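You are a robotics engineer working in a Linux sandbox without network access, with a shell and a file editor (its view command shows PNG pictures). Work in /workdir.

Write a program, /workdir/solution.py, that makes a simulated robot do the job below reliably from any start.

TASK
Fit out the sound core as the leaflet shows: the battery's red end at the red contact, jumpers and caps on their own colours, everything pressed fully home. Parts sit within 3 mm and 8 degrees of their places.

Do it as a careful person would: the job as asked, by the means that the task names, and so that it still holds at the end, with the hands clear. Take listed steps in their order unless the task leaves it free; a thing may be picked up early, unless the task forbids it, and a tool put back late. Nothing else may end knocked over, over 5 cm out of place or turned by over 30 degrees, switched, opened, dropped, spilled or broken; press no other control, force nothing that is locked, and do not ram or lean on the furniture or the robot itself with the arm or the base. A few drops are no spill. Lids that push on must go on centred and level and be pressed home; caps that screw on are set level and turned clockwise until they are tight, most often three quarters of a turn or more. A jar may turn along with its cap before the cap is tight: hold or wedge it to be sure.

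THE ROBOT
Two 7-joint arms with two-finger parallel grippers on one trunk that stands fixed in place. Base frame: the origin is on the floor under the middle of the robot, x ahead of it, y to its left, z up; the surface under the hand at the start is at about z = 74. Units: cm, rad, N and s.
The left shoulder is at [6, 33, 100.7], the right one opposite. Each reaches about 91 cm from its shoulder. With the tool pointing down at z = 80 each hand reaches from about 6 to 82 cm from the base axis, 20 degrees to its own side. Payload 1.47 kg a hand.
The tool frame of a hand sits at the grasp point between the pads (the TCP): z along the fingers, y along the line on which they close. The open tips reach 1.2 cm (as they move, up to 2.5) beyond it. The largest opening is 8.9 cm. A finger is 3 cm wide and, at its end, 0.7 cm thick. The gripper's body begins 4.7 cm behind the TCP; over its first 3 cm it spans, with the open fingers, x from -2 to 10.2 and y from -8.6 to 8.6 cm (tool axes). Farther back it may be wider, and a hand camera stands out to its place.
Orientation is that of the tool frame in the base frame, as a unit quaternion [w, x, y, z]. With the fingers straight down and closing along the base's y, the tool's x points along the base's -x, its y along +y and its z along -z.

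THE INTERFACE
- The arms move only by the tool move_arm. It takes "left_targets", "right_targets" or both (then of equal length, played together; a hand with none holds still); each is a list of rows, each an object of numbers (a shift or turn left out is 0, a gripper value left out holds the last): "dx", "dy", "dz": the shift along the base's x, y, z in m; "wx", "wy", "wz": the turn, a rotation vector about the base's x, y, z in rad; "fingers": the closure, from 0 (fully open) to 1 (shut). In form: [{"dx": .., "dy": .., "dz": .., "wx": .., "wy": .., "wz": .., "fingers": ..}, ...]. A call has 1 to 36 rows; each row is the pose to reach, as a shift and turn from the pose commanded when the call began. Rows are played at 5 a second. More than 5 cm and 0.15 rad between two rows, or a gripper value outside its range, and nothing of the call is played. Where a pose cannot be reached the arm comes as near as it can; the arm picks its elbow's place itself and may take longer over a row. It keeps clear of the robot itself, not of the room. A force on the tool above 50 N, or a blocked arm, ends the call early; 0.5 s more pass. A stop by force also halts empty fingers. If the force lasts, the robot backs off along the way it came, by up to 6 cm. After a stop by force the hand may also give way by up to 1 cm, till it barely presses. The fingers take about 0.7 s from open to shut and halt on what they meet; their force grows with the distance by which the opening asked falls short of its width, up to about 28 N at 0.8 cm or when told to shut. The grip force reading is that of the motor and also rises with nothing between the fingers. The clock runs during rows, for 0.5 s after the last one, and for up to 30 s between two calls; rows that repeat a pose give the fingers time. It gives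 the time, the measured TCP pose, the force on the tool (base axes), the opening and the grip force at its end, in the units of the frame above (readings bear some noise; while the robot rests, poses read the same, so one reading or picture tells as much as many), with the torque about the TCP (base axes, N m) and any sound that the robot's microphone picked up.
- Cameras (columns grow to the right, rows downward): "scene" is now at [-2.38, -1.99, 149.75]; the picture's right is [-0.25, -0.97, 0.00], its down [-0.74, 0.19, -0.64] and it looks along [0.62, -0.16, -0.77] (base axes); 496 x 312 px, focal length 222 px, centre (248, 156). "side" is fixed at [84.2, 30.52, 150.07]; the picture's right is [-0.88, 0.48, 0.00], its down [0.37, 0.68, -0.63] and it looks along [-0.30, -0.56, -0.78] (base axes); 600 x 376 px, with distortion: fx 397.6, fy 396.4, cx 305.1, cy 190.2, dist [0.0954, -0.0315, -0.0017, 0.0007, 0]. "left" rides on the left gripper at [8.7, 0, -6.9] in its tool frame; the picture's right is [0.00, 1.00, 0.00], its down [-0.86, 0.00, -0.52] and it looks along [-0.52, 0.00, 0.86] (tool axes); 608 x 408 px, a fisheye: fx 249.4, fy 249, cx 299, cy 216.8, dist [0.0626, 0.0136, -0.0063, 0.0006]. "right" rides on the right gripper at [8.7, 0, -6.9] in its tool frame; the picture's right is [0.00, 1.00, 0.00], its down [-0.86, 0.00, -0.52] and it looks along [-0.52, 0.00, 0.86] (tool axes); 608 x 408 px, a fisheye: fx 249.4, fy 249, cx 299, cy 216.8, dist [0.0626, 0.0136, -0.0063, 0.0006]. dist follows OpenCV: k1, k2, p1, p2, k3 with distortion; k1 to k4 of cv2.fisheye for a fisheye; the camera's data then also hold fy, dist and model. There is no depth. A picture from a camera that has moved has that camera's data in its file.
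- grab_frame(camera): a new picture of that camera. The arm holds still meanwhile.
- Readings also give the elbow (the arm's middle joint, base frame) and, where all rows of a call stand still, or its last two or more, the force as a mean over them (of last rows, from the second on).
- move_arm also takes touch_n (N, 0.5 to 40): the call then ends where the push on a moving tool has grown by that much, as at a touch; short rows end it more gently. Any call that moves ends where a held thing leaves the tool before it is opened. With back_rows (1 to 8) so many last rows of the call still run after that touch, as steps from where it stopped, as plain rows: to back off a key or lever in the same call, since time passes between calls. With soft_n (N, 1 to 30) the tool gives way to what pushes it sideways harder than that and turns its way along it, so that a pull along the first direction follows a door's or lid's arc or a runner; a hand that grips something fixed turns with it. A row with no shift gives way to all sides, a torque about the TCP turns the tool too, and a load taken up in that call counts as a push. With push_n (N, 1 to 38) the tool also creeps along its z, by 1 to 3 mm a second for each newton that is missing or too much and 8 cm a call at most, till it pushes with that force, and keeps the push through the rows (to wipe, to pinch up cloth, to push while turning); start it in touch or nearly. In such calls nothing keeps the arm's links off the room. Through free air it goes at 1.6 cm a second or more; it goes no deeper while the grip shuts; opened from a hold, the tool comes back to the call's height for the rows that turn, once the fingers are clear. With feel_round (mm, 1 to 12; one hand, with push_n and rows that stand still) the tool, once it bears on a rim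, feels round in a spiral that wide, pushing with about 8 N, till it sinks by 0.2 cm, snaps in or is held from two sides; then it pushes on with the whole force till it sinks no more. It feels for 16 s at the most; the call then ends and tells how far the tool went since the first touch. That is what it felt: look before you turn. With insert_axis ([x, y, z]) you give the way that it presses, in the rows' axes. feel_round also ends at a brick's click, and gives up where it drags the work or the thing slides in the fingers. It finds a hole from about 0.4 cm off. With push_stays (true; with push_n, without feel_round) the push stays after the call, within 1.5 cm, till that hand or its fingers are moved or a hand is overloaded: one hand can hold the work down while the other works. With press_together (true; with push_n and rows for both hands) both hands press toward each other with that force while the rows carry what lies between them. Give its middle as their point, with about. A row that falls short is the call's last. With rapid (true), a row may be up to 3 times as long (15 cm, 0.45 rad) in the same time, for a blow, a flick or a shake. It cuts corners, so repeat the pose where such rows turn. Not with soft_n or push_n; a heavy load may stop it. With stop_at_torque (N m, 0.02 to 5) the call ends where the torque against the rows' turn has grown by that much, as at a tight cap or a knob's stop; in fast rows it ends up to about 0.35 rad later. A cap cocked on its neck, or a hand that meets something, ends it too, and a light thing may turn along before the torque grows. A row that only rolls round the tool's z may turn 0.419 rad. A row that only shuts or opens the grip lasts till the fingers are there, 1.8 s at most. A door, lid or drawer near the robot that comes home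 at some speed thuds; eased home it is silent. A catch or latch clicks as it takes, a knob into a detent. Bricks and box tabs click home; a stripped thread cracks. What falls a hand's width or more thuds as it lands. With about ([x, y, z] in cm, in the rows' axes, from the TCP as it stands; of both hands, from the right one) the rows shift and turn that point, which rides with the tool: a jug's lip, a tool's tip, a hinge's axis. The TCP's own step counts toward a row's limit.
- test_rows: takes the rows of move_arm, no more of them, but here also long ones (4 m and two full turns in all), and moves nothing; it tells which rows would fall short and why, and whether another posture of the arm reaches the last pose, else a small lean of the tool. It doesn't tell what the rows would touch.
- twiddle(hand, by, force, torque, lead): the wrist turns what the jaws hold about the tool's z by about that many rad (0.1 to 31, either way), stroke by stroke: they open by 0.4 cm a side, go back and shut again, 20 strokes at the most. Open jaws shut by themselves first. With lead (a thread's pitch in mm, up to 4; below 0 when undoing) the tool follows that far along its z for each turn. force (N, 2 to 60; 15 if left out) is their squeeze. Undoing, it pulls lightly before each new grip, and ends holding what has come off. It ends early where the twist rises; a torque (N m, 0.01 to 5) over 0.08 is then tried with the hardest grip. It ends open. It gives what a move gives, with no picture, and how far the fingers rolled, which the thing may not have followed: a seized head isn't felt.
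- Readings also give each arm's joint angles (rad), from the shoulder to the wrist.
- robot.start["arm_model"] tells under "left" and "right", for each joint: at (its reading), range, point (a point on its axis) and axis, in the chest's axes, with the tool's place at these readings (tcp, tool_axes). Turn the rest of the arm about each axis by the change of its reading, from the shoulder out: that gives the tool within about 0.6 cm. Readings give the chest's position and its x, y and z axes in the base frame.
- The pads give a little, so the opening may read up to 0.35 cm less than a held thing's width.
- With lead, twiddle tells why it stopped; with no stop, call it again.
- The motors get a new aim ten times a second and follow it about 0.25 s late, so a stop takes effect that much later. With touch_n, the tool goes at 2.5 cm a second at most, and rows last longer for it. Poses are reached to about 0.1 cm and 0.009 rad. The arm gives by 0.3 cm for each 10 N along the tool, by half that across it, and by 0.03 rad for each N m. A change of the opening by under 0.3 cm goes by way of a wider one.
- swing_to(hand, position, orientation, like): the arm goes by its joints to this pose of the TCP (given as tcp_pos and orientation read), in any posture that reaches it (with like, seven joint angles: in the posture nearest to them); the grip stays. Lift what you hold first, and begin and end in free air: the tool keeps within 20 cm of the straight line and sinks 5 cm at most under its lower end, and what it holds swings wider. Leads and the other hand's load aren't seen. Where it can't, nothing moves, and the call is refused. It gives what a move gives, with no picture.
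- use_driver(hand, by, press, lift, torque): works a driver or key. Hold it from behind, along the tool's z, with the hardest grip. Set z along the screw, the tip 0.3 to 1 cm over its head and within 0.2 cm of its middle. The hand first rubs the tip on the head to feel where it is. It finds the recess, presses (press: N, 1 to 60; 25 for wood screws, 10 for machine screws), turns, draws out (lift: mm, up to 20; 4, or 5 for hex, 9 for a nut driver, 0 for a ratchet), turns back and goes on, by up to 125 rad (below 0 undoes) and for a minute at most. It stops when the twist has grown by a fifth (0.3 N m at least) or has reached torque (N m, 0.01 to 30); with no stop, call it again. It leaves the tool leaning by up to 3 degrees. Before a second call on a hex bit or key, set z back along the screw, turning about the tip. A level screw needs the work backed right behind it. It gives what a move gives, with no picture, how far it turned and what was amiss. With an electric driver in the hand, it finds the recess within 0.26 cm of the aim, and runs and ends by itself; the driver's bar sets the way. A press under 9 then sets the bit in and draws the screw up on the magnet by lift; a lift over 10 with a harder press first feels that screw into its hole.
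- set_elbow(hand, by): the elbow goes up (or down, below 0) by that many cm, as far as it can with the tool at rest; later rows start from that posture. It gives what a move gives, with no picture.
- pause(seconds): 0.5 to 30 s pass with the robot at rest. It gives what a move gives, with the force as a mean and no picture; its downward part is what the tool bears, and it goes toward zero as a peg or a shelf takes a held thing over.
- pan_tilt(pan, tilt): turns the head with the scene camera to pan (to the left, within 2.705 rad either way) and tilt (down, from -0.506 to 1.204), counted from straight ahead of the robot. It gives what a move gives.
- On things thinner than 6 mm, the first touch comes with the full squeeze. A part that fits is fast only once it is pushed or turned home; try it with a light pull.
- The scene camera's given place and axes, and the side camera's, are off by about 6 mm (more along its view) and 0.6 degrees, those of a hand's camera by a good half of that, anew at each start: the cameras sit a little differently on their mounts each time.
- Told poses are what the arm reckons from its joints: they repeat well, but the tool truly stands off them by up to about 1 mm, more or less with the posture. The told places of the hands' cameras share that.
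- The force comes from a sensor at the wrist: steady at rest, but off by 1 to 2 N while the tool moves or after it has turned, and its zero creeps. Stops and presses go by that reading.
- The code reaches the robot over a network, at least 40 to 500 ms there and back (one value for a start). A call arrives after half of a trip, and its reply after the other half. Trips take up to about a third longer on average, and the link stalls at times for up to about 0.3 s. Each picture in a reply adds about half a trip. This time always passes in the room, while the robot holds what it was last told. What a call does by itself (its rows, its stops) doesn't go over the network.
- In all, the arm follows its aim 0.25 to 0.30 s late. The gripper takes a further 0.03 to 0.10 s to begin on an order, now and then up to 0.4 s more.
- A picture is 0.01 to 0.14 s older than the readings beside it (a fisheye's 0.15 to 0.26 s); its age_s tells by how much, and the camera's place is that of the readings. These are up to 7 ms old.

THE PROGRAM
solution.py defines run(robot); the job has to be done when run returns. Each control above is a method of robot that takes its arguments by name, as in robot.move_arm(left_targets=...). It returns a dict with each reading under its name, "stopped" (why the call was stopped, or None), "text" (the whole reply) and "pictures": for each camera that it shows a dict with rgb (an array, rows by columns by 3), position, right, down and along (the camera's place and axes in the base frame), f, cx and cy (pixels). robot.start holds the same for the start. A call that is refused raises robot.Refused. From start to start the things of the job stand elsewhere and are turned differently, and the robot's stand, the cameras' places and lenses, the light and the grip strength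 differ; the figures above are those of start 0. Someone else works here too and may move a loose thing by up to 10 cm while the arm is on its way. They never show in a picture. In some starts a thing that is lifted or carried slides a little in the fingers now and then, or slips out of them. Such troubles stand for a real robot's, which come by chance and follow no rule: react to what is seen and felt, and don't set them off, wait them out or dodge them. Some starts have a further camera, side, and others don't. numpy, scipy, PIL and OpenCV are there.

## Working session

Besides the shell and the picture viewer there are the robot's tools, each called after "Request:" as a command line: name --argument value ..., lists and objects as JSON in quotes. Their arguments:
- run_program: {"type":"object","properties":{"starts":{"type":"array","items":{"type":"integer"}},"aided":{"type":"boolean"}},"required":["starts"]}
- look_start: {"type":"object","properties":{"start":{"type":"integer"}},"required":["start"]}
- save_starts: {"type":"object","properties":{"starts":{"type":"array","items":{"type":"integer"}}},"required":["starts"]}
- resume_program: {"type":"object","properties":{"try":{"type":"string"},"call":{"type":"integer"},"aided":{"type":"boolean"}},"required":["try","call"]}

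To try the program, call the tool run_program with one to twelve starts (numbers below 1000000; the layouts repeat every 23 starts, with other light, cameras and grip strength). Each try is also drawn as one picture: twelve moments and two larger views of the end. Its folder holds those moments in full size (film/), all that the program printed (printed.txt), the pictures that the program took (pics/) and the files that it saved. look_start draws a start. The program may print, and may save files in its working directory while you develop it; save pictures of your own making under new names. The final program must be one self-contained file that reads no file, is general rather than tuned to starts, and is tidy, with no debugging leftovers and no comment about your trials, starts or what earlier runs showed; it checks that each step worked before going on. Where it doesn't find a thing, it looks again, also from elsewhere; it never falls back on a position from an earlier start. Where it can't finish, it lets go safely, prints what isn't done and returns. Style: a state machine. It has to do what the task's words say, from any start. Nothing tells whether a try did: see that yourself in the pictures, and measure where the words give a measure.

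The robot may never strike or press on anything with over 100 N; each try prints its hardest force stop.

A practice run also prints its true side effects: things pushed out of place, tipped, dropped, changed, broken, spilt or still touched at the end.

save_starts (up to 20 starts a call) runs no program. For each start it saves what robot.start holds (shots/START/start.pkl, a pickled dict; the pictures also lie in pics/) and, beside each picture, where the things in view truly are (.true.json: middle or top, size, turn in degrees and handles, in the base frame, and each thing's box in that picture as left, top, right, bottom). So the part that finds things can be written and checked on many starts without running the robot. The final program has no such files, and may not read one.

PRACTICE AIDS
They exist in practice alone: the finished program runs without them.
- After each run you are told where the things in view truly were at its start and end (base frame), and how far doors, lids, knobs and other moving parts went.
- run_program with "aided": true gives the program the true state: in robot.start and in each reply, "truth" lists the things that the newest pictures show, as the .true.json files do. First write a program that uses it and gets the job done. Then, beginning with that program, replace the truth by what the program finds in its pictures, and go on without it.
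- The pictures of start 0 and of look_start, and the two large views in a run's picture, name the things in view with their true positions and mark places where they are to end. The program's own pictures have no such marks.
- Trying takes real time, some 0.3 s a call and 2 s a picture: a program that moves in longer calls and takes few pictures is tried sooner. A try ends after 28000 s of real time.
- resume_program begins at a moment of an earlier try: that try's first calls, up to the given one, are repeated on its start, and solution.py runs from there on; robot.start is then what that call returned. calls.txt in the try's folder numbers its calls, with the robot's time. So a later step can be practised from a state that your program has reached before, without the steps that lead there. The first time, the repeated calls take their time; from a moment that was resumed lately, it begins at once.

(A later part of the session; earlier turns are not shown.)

```bash
cd /workdir; cat src/10_base.py src/27_kinds.py src/50_arm.py
```

```text
"""Fits out the sound core in the leaflet's order.

The hand cameras are calibrated on the board, and each part is found by matching its shape and paints against their
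pictures. `Job`, at the end of this file, is the state machine. After find and survey it takes each part through

    choose -> [search] -> [inspect] -> plan -> pick -> carry -> align -> insert -> check

with side branches that set a part down to grip it anew, press it home, or recover from a slip.

Lengths are in cm and poses are 4 x 4 matrices in the base frame. A part's own frame lies in the middle of its
underside as it is fitted. The frames of the board and the spine lie in the middle of the board's top, with x along
the spine from the speaker towards the lens and y towards the leaflet.
"""
import collections
import contextlib
import functools
import itertools
import re

import cv2
import numpy as np
from scipy.linalg import block_diag
from scipy.spatial.transform import Rotation

X, Y, Z = np.eye(3)
HANDS = ('left', 'right')


# ---------------------------------------------------------------- poses

def unit(v):
    return v / np.maximum(np.linalg.norm(v, axis=-1, keepdims=True), 1e-12)


def pose(R=np.eye(3), at=(0, 0, 0)):
    R, at = np.asarray(R, float), np.asarray(at, float)
    T = np.zeros(np.broadcast_shapes(R.shape[:-2], at.shape[:-1]) + (4, 4))
    T[..., :3, :3], T[..., :3, 3], T[..., 3, 3] = R, at, 1
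    return T


def shift(x=0., y=0., z=0.):
    return pose(at=(x, y, z))


def turn(axis, degrees):
    return pose(Rotation.from_rotvec(np.radians(np.asarray(degrees, float))[..., None] * axis).as_matrix())


def inv(T):
    R = np.swapaxes(T[..., :3, :3], -1, -2)
    return pose(R, -(R @ T[..., :3, 3:])[..., 0])


def apply(T, points):
    """Moves one point or a list of points by one pose or by each of many poses."""
    points = np.asarray(points)
    moved = points @ np.swapaxes(T[..., :3, :3], -1, -2)
    return moved + (T[..., :3, 3] if points.ndim == 1 else T[..., None, :3, 3])


def twist(delta, about=(0, 0, 0)):
    """The motion of a shift delta[:3] and a turn delta[3:] round the point `about`."""
    delta, about = np.asarray(delta, float), np.asarray(about, float)
    R = Rotation.from_rotvec(delta[..., 3:]).as_matrix()
    return pose(R, about + delta[..., :3] - (R @ about[..., None])[..., 0])


def untwist(T, about=(0, 0, 0)):
    """The shift and the turn round the point `about` that make up a motion."""
    about = np.asarray(about, float)
    return np.r_[apply(T, about) - about, Rotation.from_matrix(T[:3, :3]).as_rotvec()]


def angle_between(A, B):
    """The turn from one pose to another, in degrees."""
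    trace = np.einsum('...ij,...ij->...', A[..., :3, :3], B[..., :3, :3])
    return np.degrees(np.arccos(np.clip((trace - 1) / 2, -1, 1)))


def swing_onto(a, b):
    """The least turn that takes the direction a to the direction b."""
    axis = np.cross(a, b)
    if np.linalg.norm(axis) < 1e-9:
        axis = np.cross(a, X if abs(a[0]) < 0.9 else Y)
    return turn(unit(axis), np.degrees(np.arccos(np.clip(np.dot(a, b), -1, 1))))


class Kind:
    """One sort of part: its shape, the turns that leave it as it is, and the ways in which it can lie."""

    def __init__(self, name, solids, axis=Z, folds=1, two_faced=False):
        self.name, self.shape, self.axis = name, Shape(solids), axis
        self.round, self.rolls = folds == ROUND, folds >= 6
        turns = turn(axis, np.arange(folds) * 360 / folds)
        turns = np.r_[turns, turns @ turn(Z, 180)] if two_faced else turns
        self.turns = shift(*self.shape.middle) @ turns @ shift(*-self.shape.middle)
        self.spins = turn(Z, range(0, 360 // folds, 15) if self.rolls else [0])  # these change only how it looks
        self.tells = [paint for paint in self.shape.paint_names if (self.shape.skin_paint == paint).mean() > 0.08]
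        self.faint = self.tells[0] in ('steel', 'white')  # its colour hardly stands out from the table's
        rests = [swing_onto(down, -Z) for down in (-Z, Z, Y, -Y, X, -X)]
        self.rests = self.distinct([turn(Z, yaw) @ rest for rest in rests for yaw in range(0, 360, 15)], 5)

    def distinct(self, poses, degrees):
        """The poses without those that, but for one of the part's turns, are near an earlier one."""
        kept = np.empty((0, 4, 4))
        for T in poses:
            if not (angle_between(kept[:, None], T @ self.turns) < degrees).any():
                kept = np.r_[kept, T[None]]
        return kept

    def laid(self, poses, at, height):
        """The poses moved so that the middle lies over `at` and the lowest point at that height."""
        poses = poses.copy()
        poses[..., :2, 3] += at[:2] - apply(poses, self.shape.middle)[..., :2]
        poses[..., 2, 3] += height - apply(poses, self.shape.corners)[..., 2].min(-1)
        return poses

    def nearest(self, T, goal):
        """The pose nearest to T that puts the part at the goal."""
        if not self.round:
            goals = goal @ self.turns
            return goals[angle_between(goals, T).argmin()]
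        T = swing_onto(T[:3, :3] @ self.axis, goal[:3, :3] @ self.axis) @ T
        return shift(*apply(goal, self.shape.middle) - apply(T, self.shape.middle)) @ T

    def rolled_level(self, T):
        """A round part that lies on its side, rolled so that its y is level; any other pose as it is."""
        axis = T[:3, :3] @ self.axis
        if not self.round or abs(axis[2]) > 0.98:
            return T
        level = unit(np.cross(Z, axis))
        roll = turn(self.axis, np.degrees(np.arctan2(np.cross(T[:3, 1], level) @ axis, T[:3, 1] @ level)))
        return T @ shift(*self.shape.middle) @ roll @ shift(*-self.shape.middle)

    def unsteadiness(self, T):
        """A cost for leaving the part in that pose: none on a broad foot, endless where it would topple."""
        corners = apply(T, self.shape.corners) - apply(T, self.shape.middle)
        foot = corners[corners[:, 2] < corners[:, 2].min() + 0.03]
        if self.rolls and abs(T[2, :3] @ self.axis) < 0.1:
            return 1.
        lean = (foot @ turn(Z, np.arange(0, 360, 15))[:, :3, 0].T).max(0).min() / -corners[:, 2].min()
        return 0. if lean > 0.3 else 12. if lean > 0.12 else np.inf


# The turns that leave a part as it is: the axis, how many fit into a full turn, and whether its two ends are alike.
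ROUND = 24
LIKENESS = {'speaker': (X, 4, True), 'lens': (X, 4, True), 'light module': (X, 4, True), 'battery': (X, ROUND),
            'clip': (Z, 2), 'red jumper': (Z, 2), 'white jumper': (Z, 2), 'crystal': (Z, 6), 'cutoff pin': (Z, ROUND),
            'orange cap': (Z, ROUND), 'blue cap': (Z, ROUND), 'cage': (Z, 6)}
KINDS = {name: Kind(name, solids, *LIKENESS.get(name, ())) for name, solids in kit_solids().items()}


# ---------------------------------------------------------------- arms

DOWN = pose(np.diag([1., -1., -1.]))  # the tool with its fingers straight down and its camera ahead
WIDEST = 8.88  # the fingers' largest opening
PARKED = {'left': shift(32, 36, 128) @ DOWN, 'right': shift(32, -36, 128) @ DOWN}


def tip_height(opening):
    """How far the finger tips reach beyond the TCP at that opening."""
    return np.sqrt(5.5 ** 2 - (opening / 2 - 0.89) ** 2) - 3.0


class HandView(View):
    """A hand camera's picture, with the tool's pose and the fingers that stand in it."""

    def __init__(self, picture, arm, opening):
        super().__init__(picture)
        self.arm, self.opening = arm, opening
        self.place()

    def place(self):
        """Works out where the camera, the tool and the fingers were, by the arm's latest calibration."""
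        self.pose = self.told @ self.arm.mount
        self.eye, self.tool = self.pose[:3, 3], self.pose @ inv(self.arm.camera)
        self.hiders = [(shape, self.tool @ turn(Z, side) @ shift(0, self.opening / 2, tip_height(self.opening)))
                       for finger, side in zip(FINGERS, (0, 180)) for shape in (finger, KNUCKLE)]


class Arm:
    """One arm: its readings, its kinematics and its plain moves."""

    def __init__(self, robot, hand):
        self.robot, self.hand = robot, hand
        model = robot.start['arm_model'][hand]
        chest = pose(np.array(robot.start['chest axes']).T, robot.start['chest position'])
        self.at, (self.low, self.high) = np.array(model['at']), np.array(model['range']).T
        self.points, self.axes = apply(chest, model['point']), unit(np.array(model['axis']) @ chest[:3, :3].T)
        self.tool = chest @ pose(Rotation.from_matrix(np.array(model['tool_axes']).T).as_matrix(), model['tcp'])
        self.offset = np.eye(4)  # from the tool's told pose to the pose that goes with the last picture
        self.sounds, self.wall = [], None
        self.read(robot.start)
        self.camera = inv(self.pose) @ View(robot.start['pictures'][hand]).told  # the camera's pose on the tool
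        self.mount = np.eye(4)  # from the camera's told pose to its true one

    def listen(self, reply):
        """Notes each latch that is heard to snap shut or to pop open."""
        self.sounds += re.findall(r'snap|pop', ''.join(re.findall(r'heard:.*', reply['text'])))
        return reply

    def read(self, reply):
        self.reply = self.listen(reply)
        quaternion, at, self.joints, self.opening = (np.array(reply[f'{self.hand}_{name}'], float)
                                                     for name in ('orientation', 'tcp_pos', 'joint angles', 'opening'))
        self.told = pose(Rotation.from_quat(np.roll(quaternion, -1)).as_matrix(), at)
        self.pose = self.told @ self.offset
        return reply

    def forward(self, q):
        """Tool poses for many postures, with a point and the direction of each joint's axis."""
        T, points, axes = np.tile(np.eye(4), (len(q), 1, 1)), [], []
        for point, axis, angle in zip(self.points, self.axes, (q - self.at).T):
            points.append(apply(T, point))
            axes.append(T[:, :3, :3] @ axis)
            T = T @ twist(np.c_[np.zeros((len(q), 3)), angle[:, None] * axis], point)
        return T @ self.tool, np.stack(points, 1), np.stack(axes, 1)

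    def lack(self, q, goals):
        """By how much each posture misses its goal, and how that changes with each joint."""
        T, points, axes = self.forward(q)
        turns = Rotation.from_matrix(goals[:, :3, :3] @ T[:, :3, :3].transpose(0, 2, 1)).as_rotvec()
        J = np.concatenate([np.cross(axes, T[:, None, :3, 3] - points) / 30, axes], 2).transpose(0, 2, 1)
        return np.c_[(goals - T)[:, :3, 3] / 30, turns], J

    def inverse(self, goals):
        """Elbow-up joint angles for many tool poses, and whether each is reached clear of the joints' ends."""
        wrist = apply(goals, -24 * Z) - self.points[0]
        q = np.tile([0, 0.3, 0, 1.5, 0, 1.3, 0.], (len(goals), 1))
        q[:, 0] = np.arctan2(wrist[:, 1], wrist[:, 0]) * self.axes[0, 2]
        error, J = self.lack(q, goals)
        q[:, 6] = np.einsum('ni,ni->n', error[:, 3:], J[:, 3:, 6])
        for _ in range(20):
            error, J = self.lack(q, goals)
            J[:, :, 2] = 0
            Jt = J.transpose(0, 2, 1)
            step = (Jt @ np.linalg.solve(J @ Jt + 1e-3 * np.eye(6), error[..., None]))[..., 0]
            q += step / np.maximum(1, np.abs(step).max(1, keepdims=True) / 0.4)
            q[:, :6] = np.clip(q[:, :6], self.low[:6] + 0.15, self.high[:6] - 0.15)
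            q[:, 3] = np.maximum(q[:, 3], 0.55)
        q[:, 6] = (q[:, 6] + np.pi) % (2 * np.pi) - np.pi
        reached = np.abs(self.lack(q, goals)[0]).max(1) < 0.004
        return q, reached & (np.abs(q[:, 6]) < self.high[6] - 0.35) & self.free(q)

    def free(self, q):
        """Which postures keep the wrist off the trunk and the other, parked hand, and the links off the wall."""
        points = self.forward(q)[1]
        wrist = points[:, 5]
        off_trunk = (wrist[:, 0] > 20) & (np.linalg.norm(wrist[:, :2], axis=1) > 29)
        off_hand = np.linalg.norm(wrist - PARKED[self.hand][:3, 3] * [1, -1, 1], axis=1) > 20
        return off_trunk & off_hand & (apply(inv(self.wall), points)[..., 0].max(1) < -7)

    def effort(self, goals):
        """A cost for each tool pose: it grows as the arm stretches, folds or nears a joint's end; endless beyond."""
        q, reached = self.inverse(goals)
        slack = np.minimum(q - self.low, self.high - q).min(1)
        strain = np.maximum([1 - q[:, 3], q[:, 3] - 2.3, 0.7 - q[:, 5], 0.6 - slack], 0).sum(0)
        return np.where(reached & (q[:, 5] > 0.3), 3 * strain + 0.05 * np.abs(q[:, 6]), np.inf)

    def way(self, start, goal):
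        """Poses from one to the other as evenly turning joints would give them, but at an even climb."""
        first, last = self.inverse(np.array([start, goal]))[0]
        way = self.forward(np.linspace(first, last, 13))[0]
        way[:, 2, 3] = np.linspace(start[2, 3], goal[2, 3], len(way))
        way[0], way[-1] = start, goal
        return way

    def ease(self, q, way):
        """For how many of the poses the arm keeps a good posture if it goes by rows, which change the joints least."""
        for count, T in enumerate(way):
            for _ in range(6):
                (error,), (J,) = self.lack(q[None], T[None])
                step = np.linalg.lstsq(J, error, rcond=None)[0]
                q = q + step / max(1, np.abs(step).max() / 0.1)
            slack = np.minimum(q - self.low, self.high - q).min()
            margins = 0.9 - abs(q[2]), q[3] - 0.45, q[5] - 0.25, slack - 0.15, 0.03 - np.abs(error).max()
            if min(margins) < 0 or not self.free(q[None])[0]:
                return count
        return len(way)

    def is_near(self, T, distance, degrees):
        return np.linalg.norm((T - self.pose)[:3, 3]) < distance and angle_between(T, self.pose) < degrees

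    def arrive(self, T, options):
        """Makes up for a small shortfall; tells whether the hand is at that pose."""
        if not self.is_near(T, 0.6, 3) and self.is_near(T, 3, 7):
            self.play([T] * 3, **options)
        return self.is_near(T, 0.6, 3)

    def play(self, poses, opening=None, **options):
        """Plays one row for each pose; tells whether the call ran to its end."""
        rows = []
        for T in poses:
            change = untwist(T @ inv(self.pose), self.told[:3, 3]) / [100, 100, 100, 1, 1, 1]
            rows.append(dict(zip(('dx', 'dy', 'dz', 'wx', 'wy', 'wz'), change.tolist())))
            if opening is not None:
                rows[-1]['fingers'] = float(np.clip(1 - opening / WIDEST, 0, 1))
        return not self.read(self.robot.move_arm(**{self.hand + '_targets': rows}, **options))['stopped']

    def follow(self, corners, step=4.8, opening=None, rest=3, **options):
        """Goes straight from pose to pose, at most `step` cm a row, then rests; tells whether it got to the end."""
        corners = [self.pose, *corners]
        changes = [untwist(B @ inv(A), A[:3, 3]) for A, B in zip(corners, corners[1:])]
        ends = np.cumsum([0] + [max(np.linalg.norm(c[:3]) / step, np.linalg.norm(c[3:]) / 0.14, 1e-6) for c in changes])
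        places = np.interp(np.linspace(0, ends[-1], int(np.ceil(ends[-1])) + 1)[1:], ends, np.arange(len(ends)))
        legs = np.minimum(places.astype(int), len(changes) - 1)
        poses = [twist(changes[k] * (t - k), corners[k][:3, 3]) @ corners[k] for k, t in zip(legs, places)]
        poses += poses[-1:] * rest
        while poses:
            count = min(36, np.argmax(np.r_[angle_between(np.array(poses), self.pose) > 115, True]))
            if not (self.play(poses[:count], opening, **options) and self.arrive(poses[count - 1], options)):
                return False
            poses = poses[count:]
        return True

    def swing(self, T):
        """Goes to a pose by the joints, into the elbow-up posture; tells whether it did."""
        quaternion = np.roll(Rotation.from_matrix(T[:3, :3]).as_quat(), 1)
        try:
            reply = self.robot.swing_to(hand=self.hand, position=T[:3, 3].tolist(), orientation=quaternion.tolist(),
                                        like=self.inverse(T[None])[0][0].tolist())
        except self.robot.Refused:
            return False
        return not self.read(reply)['stopped']

    def push(self, force, **options):
        """Presses straight down with that force and gives way to the sides."""
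        return self.play([self.pose] * 6, push_n=force, insert_axis=[0, 0, -1], **(options or {'soft_n': 2}))

    def grip(self, opening):
        return self.play([self.pose] * 2, opening)

    def picture(self):
        """Takes a picture with this hand's camera, and from now on reckons the tool's pose as that picture does."""
        view = HandView(self.listen(self.robot.grab_frame(camera=self.hand))['pictures'][self.hand], self, self.opening)
        self.offset, self.pose = inv(self.told) @ view.tool, view.tool
        return view
```

```bash
cd /workdir; cat src/60_plan.py src/70_bench.py
```

```text
# ---------------------------------------------------------------- room for the hand

PLAY = 0.6  # how much wider than a part the fingers open
HANDY = (48, 0)  # a place on the table that both hands reach with ease


def skin_of(step, x, y, z):
    """Points over the surface of a box, given by its range along each axis."""
    ticks = [np.linspace(low, high, int(np.ceil((high - low) / step)) + 1) for low, high in (x, y, z)]
    points = np.array(list(itertools.product(*ticks)))
    return points[((points == points.min(0)) | (points == points.max(0))).any(1)]


@functools.lru_cache
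def hand_points(width):
    """Points close together over the fingers, as they close on that width, and far apart over the rest of the hand."""
    inner, outer, tip = width / 2, (width + PLAY) / 2, tip_height(width)
    finger = np.r_[skin_of(0.3, (-1.5, 1.5), (inner, outer + 0.8), (tip - 3.8, tip)),
                   skin_of(0.3, (-0.8, 0.8), (outer + 1.15, outer + 1.15), (tip - 0.7, tip - 0.4)),
                   skin_of(0.3, (-0.8, 0.8), (outer + 1.4, outer + 1.4), (tip - 3.8, tip - 0.9))]
    finger = finger[(finger[:, 1] > outer + 0.7) | (np.abs(finger[:, 0]) > 1.4) | (finger[:, 2] > tip - 0.1)]
    knuckles = 6.3 + 0.3 * width
    boxes = (((-1.2, 1.2), (-outer - 3.5, outer + 3.5), (-4, -2)), ((-1.2, 1.2), (-knuckles, knuckles), (-8, -4)),
             ((-3.8, 3.8), (-5.4, 5.4), (-17, -4.5)), ((4, 11.2), (-1.8, 1.8), (-10, -5.9)),
             ((-6, -4), (-4, 4), (-12, -7.6)), ((-6.5, 6.5), (-6.5, 6.5), (-30, -17)))
    return np.r_[finger, finger * [1, -1, 1]], np.concatenate([skin_of(1.8, *sides) for sides in boxes])


class Relief:
    """The height of everything on and round the table, in three maps: each thing widened a little, more and much."""
    CELL, LOW, HIGH = 0.1, np.array([-66, -40]), np.array([66, 46])

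    def __init__(self, board, things):
        self.board = board
        ticks = [np.arange(low, high, self.CELL) for low, high in zip(self.LOW, self.HIGH)]
        x, y = np.meshgrid(*ticks, indexing='ij', sparse=True)
        heights = np.where((np.abs(x) < BOARD[0]) & (np.abs(y) < BOARD[1]), 0, -BOARD[2]).astype(np.float32)
        heights += (np.abs(x) < LEAFLET[0] + 1) * np.clip((y - LEAFLET[1] + 0.3) / LEAN, 0, 29)
        heights[(x > WALLS[0]) | (y > WALLS[1])] = 60
        self.size = heights.shape
        for shape, T in things:
            points = apply(inv(board) @ T, shape.cloud)
            np.maximum.at(heights.ravel(), self.cells(points), points[:, 2])
        self.maps = [cv2.dilate(heights, cv2.getStructuringElement(cv2.MORPH_ELLIPSE, (n, n))) for n in (3, 7)]
        self.maps.append(cv2.dilate(heights, np.ones((23, 23))))

    def cells(self, points):
        i, j = (np.clip((points[..., k] - self.LOW[k]) / self.CELL, 0, self.size[k] - 1).astype(np.int32)
                for k in (0, 1))
        return i * self.size[1] + j

    def clearance(self, tools, points, widened):
        """For each tool pose, how far the least clear of the points stays above what lies under it."""
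        points = apply((inv(self.board) @ tools).astype(np.float32), points.astype(np.float32))
        return (points[..., 2] - self.maps[widened].take(self.cells(points))).min(-1, initial=np.inf)

    def crowding(self, tools, width, strictness):
        """A cost for tool poses that differ only in place: it grows as the hand nears things; endless at a touch."""
        fingers, body = hand_points(width)
        first = apply(inv(self.board) @ tools[0], body)
        body = body[first[:, 2] < self.maps[2].take(self.cells(first)) + 9]
        fingers = fingers[apply(tools[tools[:, 2, 3].argmin()], fingers)[:, 2] < self.board[2, 3] + 4.8]
        tight, roomy, wide = (self.clearance(tools, *case) for case in ((fingers, 0), (fingers, 1), (body, 2)))
        cost = 4 * np.maximum(0.35 - tight, 0) + (0.8 + 0.8 * strictness) * (roomy < 0.1) + np.maximum(1.2 - wide, 0)
        return np.where((tight > 0.08) & (wide > 0.4), cost, np.inf)

    def free_spot(self):
        """A level place in easy reach, well away from everything else."""
        coarse, cell = self.maps[2][::5, ::5], 5 * self.CELL
        uneven = cv2.morphologyEx(coarse, cv2.MORPH_GRADIENT, np.ones((3, 3))) + np.maximum(coarse, 0) > 0.01
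        room = cv2.distanceTransform(np.uint8(~uneven), cv2.DIST_L2, 3) * cell
        spots = apply(self.board, np.dstack([np.moveaxis(np.indices(coarse.shape), 0, -1) * cell + self.LOW, coarse]))
        cost = np.linalg.norm(spots[..., :2] - HANDY, axis=-1) + 5 * np.maximum(4 - room, 0)
        cost[~in_work_area(self.board, spots, 6)] = np.inf
        return spots[np.unravel_index(cost.argmin(), cost.shape)]


# ---------------------------------------------------------------- grips

class Grips:
    """The ways to hold one kind of part: tool poses in its frame, by direction and by offset, with their costs."""
    OFFSETS = np.array(list(itertools.product(np.arange(-1.6, 1.7, 0.2), [0], np.arange(-1.4, 2, 0.15))))

    def __init__(self, kind):
        shape, poses, costs, self.widths = kind.shape, [], [], []
        points = np.r_[shape.corners, shape.edge, shape.skin]
        for closer in [Y, Z] if kind.rolls and kind.axis is Z else [Y, X]:
            width, plane = round(np.ptp(shape.corners @ closer), 2), closer * (shape.middle @ closer)
            face = min((points[side * (points - plane) @ closer > width / 2 - 0.03] for side in (1, -1)), key=len)
            face = face - np.outer(face @ closer, closer) + plane
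            centre = (face.min(0) + face.max(0)) / 2
            sides = [1] if (kind.turns[:, :3, :3] @ closer @ closer < -0.99).any() else [1, -1]
            angles = [0] if kind.rolls and closer is kind.axis else range(0, 360, 15)
            for side, angle in itertools.product(sides, angles):
                z = turn(closer, angle)[:3, :3] @ -(X if closer is Z else Z)
                R = np.array([np.cross(side * closer, z), side * closer, z]).T
                cost = self.looseness(face, (face - centre) @ R)
                for spin in kind.spins:
                    poses.append(spin @ pose(R, centre + (self.OFFSETS - tip_height(width) * Z) @ R.T))
                    costs.append(cost)
                    self.widths.append(width)
        self.kind, self.poses, self.costs = kind, np.array(poses), np.array(costs)

    def looseness(self, face, local):
        """A cost for each offset: less the deeper, broader and more centred the pads lie on the face's points."""
        local = local - self.OFFSETS[:, None]
        inside = np.minimum(1.42 - np.abs(local[..., 0]), -local[..., 2] - 0.05)
        bite, share = inside.max(1), (inside > 0.1) / np.maximum((inside > 0.1).sum(1, keepdims=True), 1)
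        held = share @ face
        breadth = np.sqrt(np.maximum(share @ (face ** 2).sum(1) - (held ** 2).sum(1), 0))
        cost = 0.8 / np.clip(bite, 0.1, 1.2) + 0.4 / (breadth + 0.1) + 0.6 * np.linalg.norm(held[:, :2], axis=1)
        return np.where(bite > 0.26, cost + 0.1 * np.abs(self.OFFSETS[:, 0]), np.inf)

    def options(self, T, relief, arms, strictness, missed=()):
        """For a part at that pose: the cost of each grip for each arm, and a function that gives its tool pose."""
        parts = self.kind.rolled_level(T) @ self.kind.turns
        costs = np.full((len(arms),) + self.costs.shape, np.inf)
        turns = np.zeros(costs.shape, int)
        tools = parts[:, None] @ self.poses[np.arange(len(self.poses)), self.costs.argmin(1)]
        level = np.abs(tools[..., 2, 1]) < (0.1 if self.kind.round else 0.3 if self.kind.rolls else 0.7)
        index = np.argwhere(level & (tools[..., 2, 2] < -0.38) & (tools[..., 2, 0] > -0.7))
        if len(index):
            tools = tools[tuple(index.T)]
            tilt = np.arccos(-tools[:, 2, 2].clip(-1, 1))
            effort = np.array([np.maximum(arm.effort(tools), arm.effort(shift(z=6.5) @ tools)) for arm in arms])
            effort += strictness * ((tilt / 0.52) ** 2 + np.maximum(-tools[:, 2, 0], 0))
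            effort += 2 * sum(angle_between(tools, tool) < 40 for tool in missed)
            for (j, a), extra in zip(index, effort.T):
                usable = np.flatnonzero(np.isfinite(self.costs[a]))
                if np.isfinite(extra).any():
                    crowding = relief.crowding(parts[j] @ self.poses[a, usable], self.widths[a], strictness)
                    cost = extra[:, None] + crowding
                    turns[:, a, usable] = np.where(cost < costs[:, a, usable], j, turns[:, a, usable])
                    costs[:, a, usable] = np.minimum(cost, costs[:, a, usable])
        return costs, lambda arm, a, b: parts[turns[arm, a, b]] @ self.poses[a, b]


grips_of = functools.lru_cache(Grips)
Move = collections.namedtuple('Move', 'arm width take put seats')
REGRIP = 5.  # the cost of setting a part down and taking it anew


def plan_move(kind, T, seat, relief, arms, drops, missed=()):
    """The next move on the cheapest way from that pose to the seat or, with no seat, to a free spot; or None.

    On the way the part may be let go at a free spot, from one of the heights in `drops`, and gripped anew there.
    """
    grips = grips_of(kind)
    take, taken = grips.options(T, relief, arms, 0.5, missed)
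    take = take + grips.costs
    if not np.isfinite(take).any():
        return None
    ends = [grips.options(seat, relief, arms, 3.)] if seat is not None else []
    onward = [0.] * len(ends)
    if not ends or (take + ends[0][0]).min() > take.min() + 2 * REGRIP:
        spot = relief.free_spot()
        rests = kind.distinct(kind.rests[np.isfinite([kind.unsteadiness(rest) for rest in kind.rests])], 25)
        stages = kind.laid(rests, spot, spot[2] - 0.1)
        puts = [grips.options(shift(z=drop) @ stage, relief, arms, 0.5, missed) for drop in drops for stage in stages]
        trouble = np.array([[REGRIP + kind.unsteadiness(stage) + 10 * drop ** 2 for stage in stages] for drop in drops])
        values = trouble.ravel() + (np.inf if ends else 0)
        for _ in range(3 * len(ends)):
            ahead = functools.reduce(np.minimum, (costs + value for (costs, _), value in zip(puts, values)), ends[0][0])
            values = (trouble + [(costs + grips.costs + ahead).min() for costs, _ in puts[:len(stages)]]).ravel()
        ends, onward = ends + puts, onward + list(values)
    totals = [(take + costs).min() + value for (costs, _), value in zip(ends, onward)]
    best = int(np.argmin(totals))
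    if not np.isfinite(totals[best]):
        return None
    costs, put = ends[best]
    choice = np.unravel_index((take + costs).argmin(), take.shape)
    return Move(arms[choice[0]], grips.widths[choice[1]], taken(*choice), put(*choice), seat is not None and best == 0)


def plan_sweep(shape, T, relief, arms):
    """An arm and two tool poses between which the shut fingers push a part a little way off; or None."""
    (fingers, body), middle, heights = hand_points(0), apply(T, shape.middle), apply(T, shape.corners)[:, 2]
    steps = np.arange(-shape.radius - 0.6, 2 * shape.radius + 1.5, 0.4)
    inward, sweeps = unit(relief.free_spot() - middle), []
    for heading, aside, tilt in itertools.product(range(0, 360, 30), range(0, 360, 90), (0, 20, 40)):
        way, tool = turn(Z, heading)[:3, 0], turn(Z, heading + aside) @ turn(Y, -tilt) @ DOWN
        tips = apply(tool, fingers)
        above = tips[:, 2] - tips[:, 2].min()
        tip = tips[above < 0.1].mean(0)
        front = tip + way * ((tips[above < np.ptp(heights) + 0.3] - tip) @ way).max()
        tools = pose(at=np.r_[middle[:2], heights.min()] + steps[:, None] * way - front) @ tool
        lift = max(0.2 - relief.clearance(tools, fingers, 1).min(), 0.4 - relief.clearance(tools, body, 2).min(), 0)
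        if lift < 0.7 * np.ptp(heights):
            ends = shift(z=lift) @ tools[[0, np.searchsorted(steps, 0.8)]]
            cost, visited = 2 * lift - way @ inward, np.r_[ends, shift(z=6.5) @ ends]
            sweeps += [(cost + arm.effort(visited).max(), arm, *ends) for arm in arms]
    cost, *sweep = min(sweeps, key=lambda item: item[0], default=[np.inf])
    return sweep if np.isfinite(cost) else None


# ---------------------------------------------------------------- the bench

# The leaflet's steps: the part, its place along the spine, its height over the spine's floor, and how deep it goes in.
STEPS = (('speaker', -13.77, 0, 0.9), ('battery', -9.18, 0, 1.7), ('clip', -11.08, 0, 1.4), ('clip', -7.28, 0, 1.4),
         ('sound card', -2.59, 0, 0.5), ('switch block', 4.6, 0, 0.6), ('red jumper', -3.99, 1.25, 0.6),
         ('white jumper', -1.19, 1.25, 0.6), ('cutoff pin', 1.21, 0.27, 0.9), ('orange cap', 3.5, 1.55, 0.77),
         ('blue cap', 5.7, 1.55, 0.77), ('crystal', 8.6, 0, 0.7), ('light module', 11.9, 0, 0.9),
         ('lens', 14.14, 0, 0.9), ('cage', 8.6, 0, 0.7))
PLAIN = ('speaker', 'crystal', 'light module', 'lens')  # these only slide in; all the others snap
HOSTS = {'red jumper': 'sound card', 'white jumper': 'sound card', 'orange cap': 'switch block',
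         'blue cap': 'switch block'}
# Parts that are easy to tell are looked for first, so that they are not taken for the others.
SEARCHES = (('battery', 'sound card', 'switch block', 'light module', 'cage', 'lens', 'crystal', 'clip'),
            ('speaker', 'red jumper', 'orange cap', 'blue cap'), ('white jumper', 'cutoff pin'))
TABLE = 74.
CRUISE = 5.3  # nothing stands higher than this over the board
FOUND, SURE = 0.3, 0.47  # the quality of a match that is worth a closer look, and of one that needs none
# Places to look from, along and across the board: over where parts are laid out, and over where they may roll.
INNER_STOPS = ((7, -14), (21, -14), (34, -13), (34, 6), (21, 7), (7, 7))
OUTER_STOPS = ((30, 19), (47, 12), (48, -6), (46, -23), (28, -26), (9, -26))


class Mishap(Exception):
    """A step did not go as it should."""


class Part:
    """One part: its seat on the spine, where it is now if that is known, and what has been tried with it."""

    def __init__(self, name, x, height, depth):
        self.name, self.kind, self.snaps = name, KINDS[name], name not in PLAIN
        self.seat, self.depth, self.fitted, self.snapped = shift(x, 0, FLOOR + height), depth, False, False
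        self.pose, self.quality, self.last_seen = None, 0, None
        self.tries, self.missed, self.ruled_out = collections.Counter(), [], []

    @property
    def middle(self):
        return apply(self.pose, self.kind.shape.middle)

    @property
    def least(self):
        """The quality that a match must have; less is asked the longer the part has been looked for."""
        return FOUND - 0.012 * self.tries['search']

    def lose(self):
        if self.pose is not None:
            self.last_seen, self.pose = self.middle, None


class Bench:
    """What is known of the things on the table, and the ways to move over them and to look at them."""

    def __init__(self, robot):
        self.arms, self.parts = [Arm(robot, hand) for hand in HANDS], [Part(*step) for step in STEPS]
        self.arm = None  # the arm that is at work; the other one is parked
        self.board, self.spine, self.assembly, self.room = None, None, SPINE, None
        self.views, self.load = [], np.empty((0, 3))

    def set_board(self, board):
        self.board, self.spine, self.room = board, board, Relief(board, [])
        for arm in self.arms:
            arm.wall = board @ shift(WALLS[0])

    def loose(self, but=None):
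        return [part for part in self.parts if part.pose is not None and not part.fitted and part is not but]

    def things(self, but=None):
        """The shape and the pose of everything that is known to stand on the table."""
        loose = [(part.kind.shape, part.pose) for part in self.loose(but)]
        return [(self.assembly, self.spine), (FITTINGS, self.board)] + loose

    def forget(self):
        """Drops all that is known of the loose parts, so that they are looked for anew."""
        for part in self.parts:
            if not part.fitted:
                part.lose()
                part.ruled_out = []

    def seat(self, part):
        return self.spine @ part.seat

    def open_latches(self):
        """How many of the fitted parts that snap have not been heard to, or have popped out again."""
        sounds = collections.Counter(sound for arm in self.arms for sound in arm.sounds)
        return sum(part.snaps for part in self.parts if part.fitted) - sounds['snap'] + sounds['pop']

    def mark_fitted(self, part, fitted):
        part.fitted = fitted
        solids = [solid.moved(other.seat) for other in self.parts if other.fitted for solid in other.kind.shape.solids]
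        self.assembly = Shape(SPINE.solids + solids, 0.15, 0.25)

    # Moving over the table

    def raised(self, tools, openings, margin=0):
        """The tool poses, lifted till the hand and its load are above all parts, and drawn back from the leaflet."""
        hands = [hand_points(round(2 * float(opening)) / 2) for opening in openings]
        points = np.concatenate([self.load] + [np.r_[fingers[::7], body] for fingers, body in hands])
        lift = self.board[2, 3] + CRUISE + margin - apply(tools, points)[..., 2].min(-1)
        tools = pose(at=lift.clip(0)[:, None] * Z) @ tools
        back = LEAN * (1 - self.room.clearance(tools, points, 2)).clip(0, 24)
        return pose(at=-back[:, None] * self.board[:3, 1]) @ tools

    def travel(self, arm, goal, opening=None):
        """Takes a hand up, across, and to the goal or as near above it as is safe; the other hand is parked first."""
        if self.arm not in (None, arm):
            self.park()
        self.arm, openings = arm, [arm.opening, arm.opening if opening is None else opening]
        way = self.raised(arm.way(*self.raised(np.array([arm.pose, goal]), openings)), openings)
        went = way[0, 2, 3] < arm.pose[2, 3] + 0.3 or arm.follow(way[:1], 1.5, rest=0)
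        easy, last = arm.ease(arm.joints, way), len(way) - 1
        if went and easy <= last:
            postures, reached = arm.inverse(self.raised(way, openings, 5))
            resumes = (k for k in range(easy, last) if reached[k] and k + arm.ease(postures[k], way[k:]) > last)
            onward = next(resumes, last)
            went, way = self.swing_over(way[:max(easy - 1, 1)], way[onward], openings), way[onward:]
        if not (went and arm.follow(way, 2.5 if len(self.load) else 4.8, opening)):
            reason = (arm.reply['stopped'] or 'out of reach').split(';')[0]
            raise Mishap(f'the {arm.hand} hand did not get to its goal ({reason})')

    def swing_over(self, lead, goal, openings):
        """Goes along the lead and then by the joints, high above everything, over a stretch that rows take badly."""
        arm, ends = self.arm, self.raised(np.array([lead[-1], goal]), openings, 5)
        arc = arm.forward(np.linspace(*arm.inverse(ends)[0], 13))[0]
        ends[:, :2, 3] += max((self.raised(arc, openings) - arc)[:, :2, 3], key=np.linalg.norm)
        if not arm.follow([*lead, ends[0]], rest=0):
            return False
        return arm.swing(ends[1]) or arm.follow(self.raised(arm.way(*ends), openings))

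    def park(self):
        if self.arm:
            self.travel(self.arm, PARKED[self.arm.hand], WIDEST)
            self.arm = None

    # Looking

    def aim(self, arm, eye, target, yaws):
        """The cost and the tool pose of the best way to have an arm's camera at or over `eye`, facing the target."""
        turns = np.array([turn(Z, yaw) @ turn(Y, -tilt) @ DOWN for yaw in yaws for tilt in (40, 25, 10, 0, -10)])
        tools = self.raised(pose(turns[:, :3, :3], eye - turns[:, :3, :3] @ arm.camera[:3, 3]), [WIDEST])
        eyes, sights = apply(tools, arm.camera[:3, 3]), tools[:, :3, :3] @ unit(Z - 0.3 * X)
        aside = np.arccos(np.einsum('ni,ni->n', sights, unit(target - eyes)).clip(-1, 1))
        costs = arm.effort(tools) + (aside / 0.4) ** 2 + 0.4 * np.linalg.norm(eyes - eye, axis=1)
        costs += angle_between(tools, arm.pose) / 150
        return costs.min() + 0.7 * (arm is not self.arm), tools[costs.argmin()]

    def look(self, eye, target, arms=None, yaws=range(-120, 121, 30)):
        """Takes a picture of the target from about that place, if an arm gets there."""
        ways = [(*self.aim(arm, eye, target, yaws), arm) for arm in arms or self.arms]
        cost, tool, arm = min(ways, key=lambda way: way[0])
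        if np.isfinite(cost):
            with contextlib.suppress(Mishap):
                self.travel(arm, tool, WIDEST)
                self.views.append(arm.picture())

    def look_round(self, at, height, angles):
        """New pictures of a place from several sides."""
        self.views = []
        for angle in angles:
            self.look(np.r_[at[:2], self.board[2, 3] + height] + turn(Z, angle)[:3, 0] * height / 2, at)
        return self.views[:]

    def tour(self, stops, height):
        """New pictures from over those places, with each arm on its own side."""
        self.views = []
        for arm, side in zip(self.arms, (-1, 1)):
            for x, y in stops:
                eye, target = apply(self.board, [(side * x, y, height), (side * x, 0.8 * y - 1, 0)])
                self.look(eye, target, [arm], range(-90, 91, 30))
        return self.views[:]

    def locate(self, views, close=()):
        """Looks in the pictures for each part whose place is not known; the close ones only help to fit it."""
        for names in SEARCHES if views else ():
            parts = [part for name in names for part in self.parts if part.name == name and part.pose is None]
            hinted = hints(views, self.board, self.things(), {part.kind for part in parts}) if parts else {}
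            for part in parts:
                part.quality, reach = part.least, 0.7 + 0.25 * part.kind.shape.radius
                for at in self.places(part, hinted[part.kind]):
                    chosen = views_of([*views, *close], at, 4)
                    if chosen and part.quality < SURE:
                        quality, T = self.matcher(part, at, reach, chosen).lying()
                        if quality > part.quality:
                            part.quality, part.pose = quality, T

    def matcher(self, part, at, reach, views):
        return Search(part.kind, at, reach, views, self.board, self.things(part))

    def places(self, part, hinted):
        """Where a part may lie: at its hints or where it was last seen, and on the spine only once it is missed."""
        places = list(hinted)
        if part.last_seen is not None:
            along = (0, -2, 2, -4, 4) if over_spine(self.board, part.last_seen) else (0,)
            places += [part.last_seen + step * self.spine[:3, 0] for step in along]
        taken = [other.middle for other in self.loose()] + part.ruled_out
        return [at for at in places if all(np.linalg.norm((at - other)[:2]) > 1.2 for other in taken)
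                and (part.tries['search'] or not over_spine(self.board, at))]

    def see_spine(self, view, near, hiders):
        """Finds in a picture where the spine lies now, for it has some play between its stops."""
        found = [fit([view], self.assembly, T, spread((0.2, 0.2, 0.05), (0.1, 0.1, 0.5)), hiders,
                     keep=lambda points: np.linalg.norm(points - near, axis=1) < 9)
                 for T in [self.spine, *self.board @ turn(Z, [-0.7, 0, 0.7])]]
        self.spine, agreement = max(found, key=lambda item: item[1])
        return agreement
```

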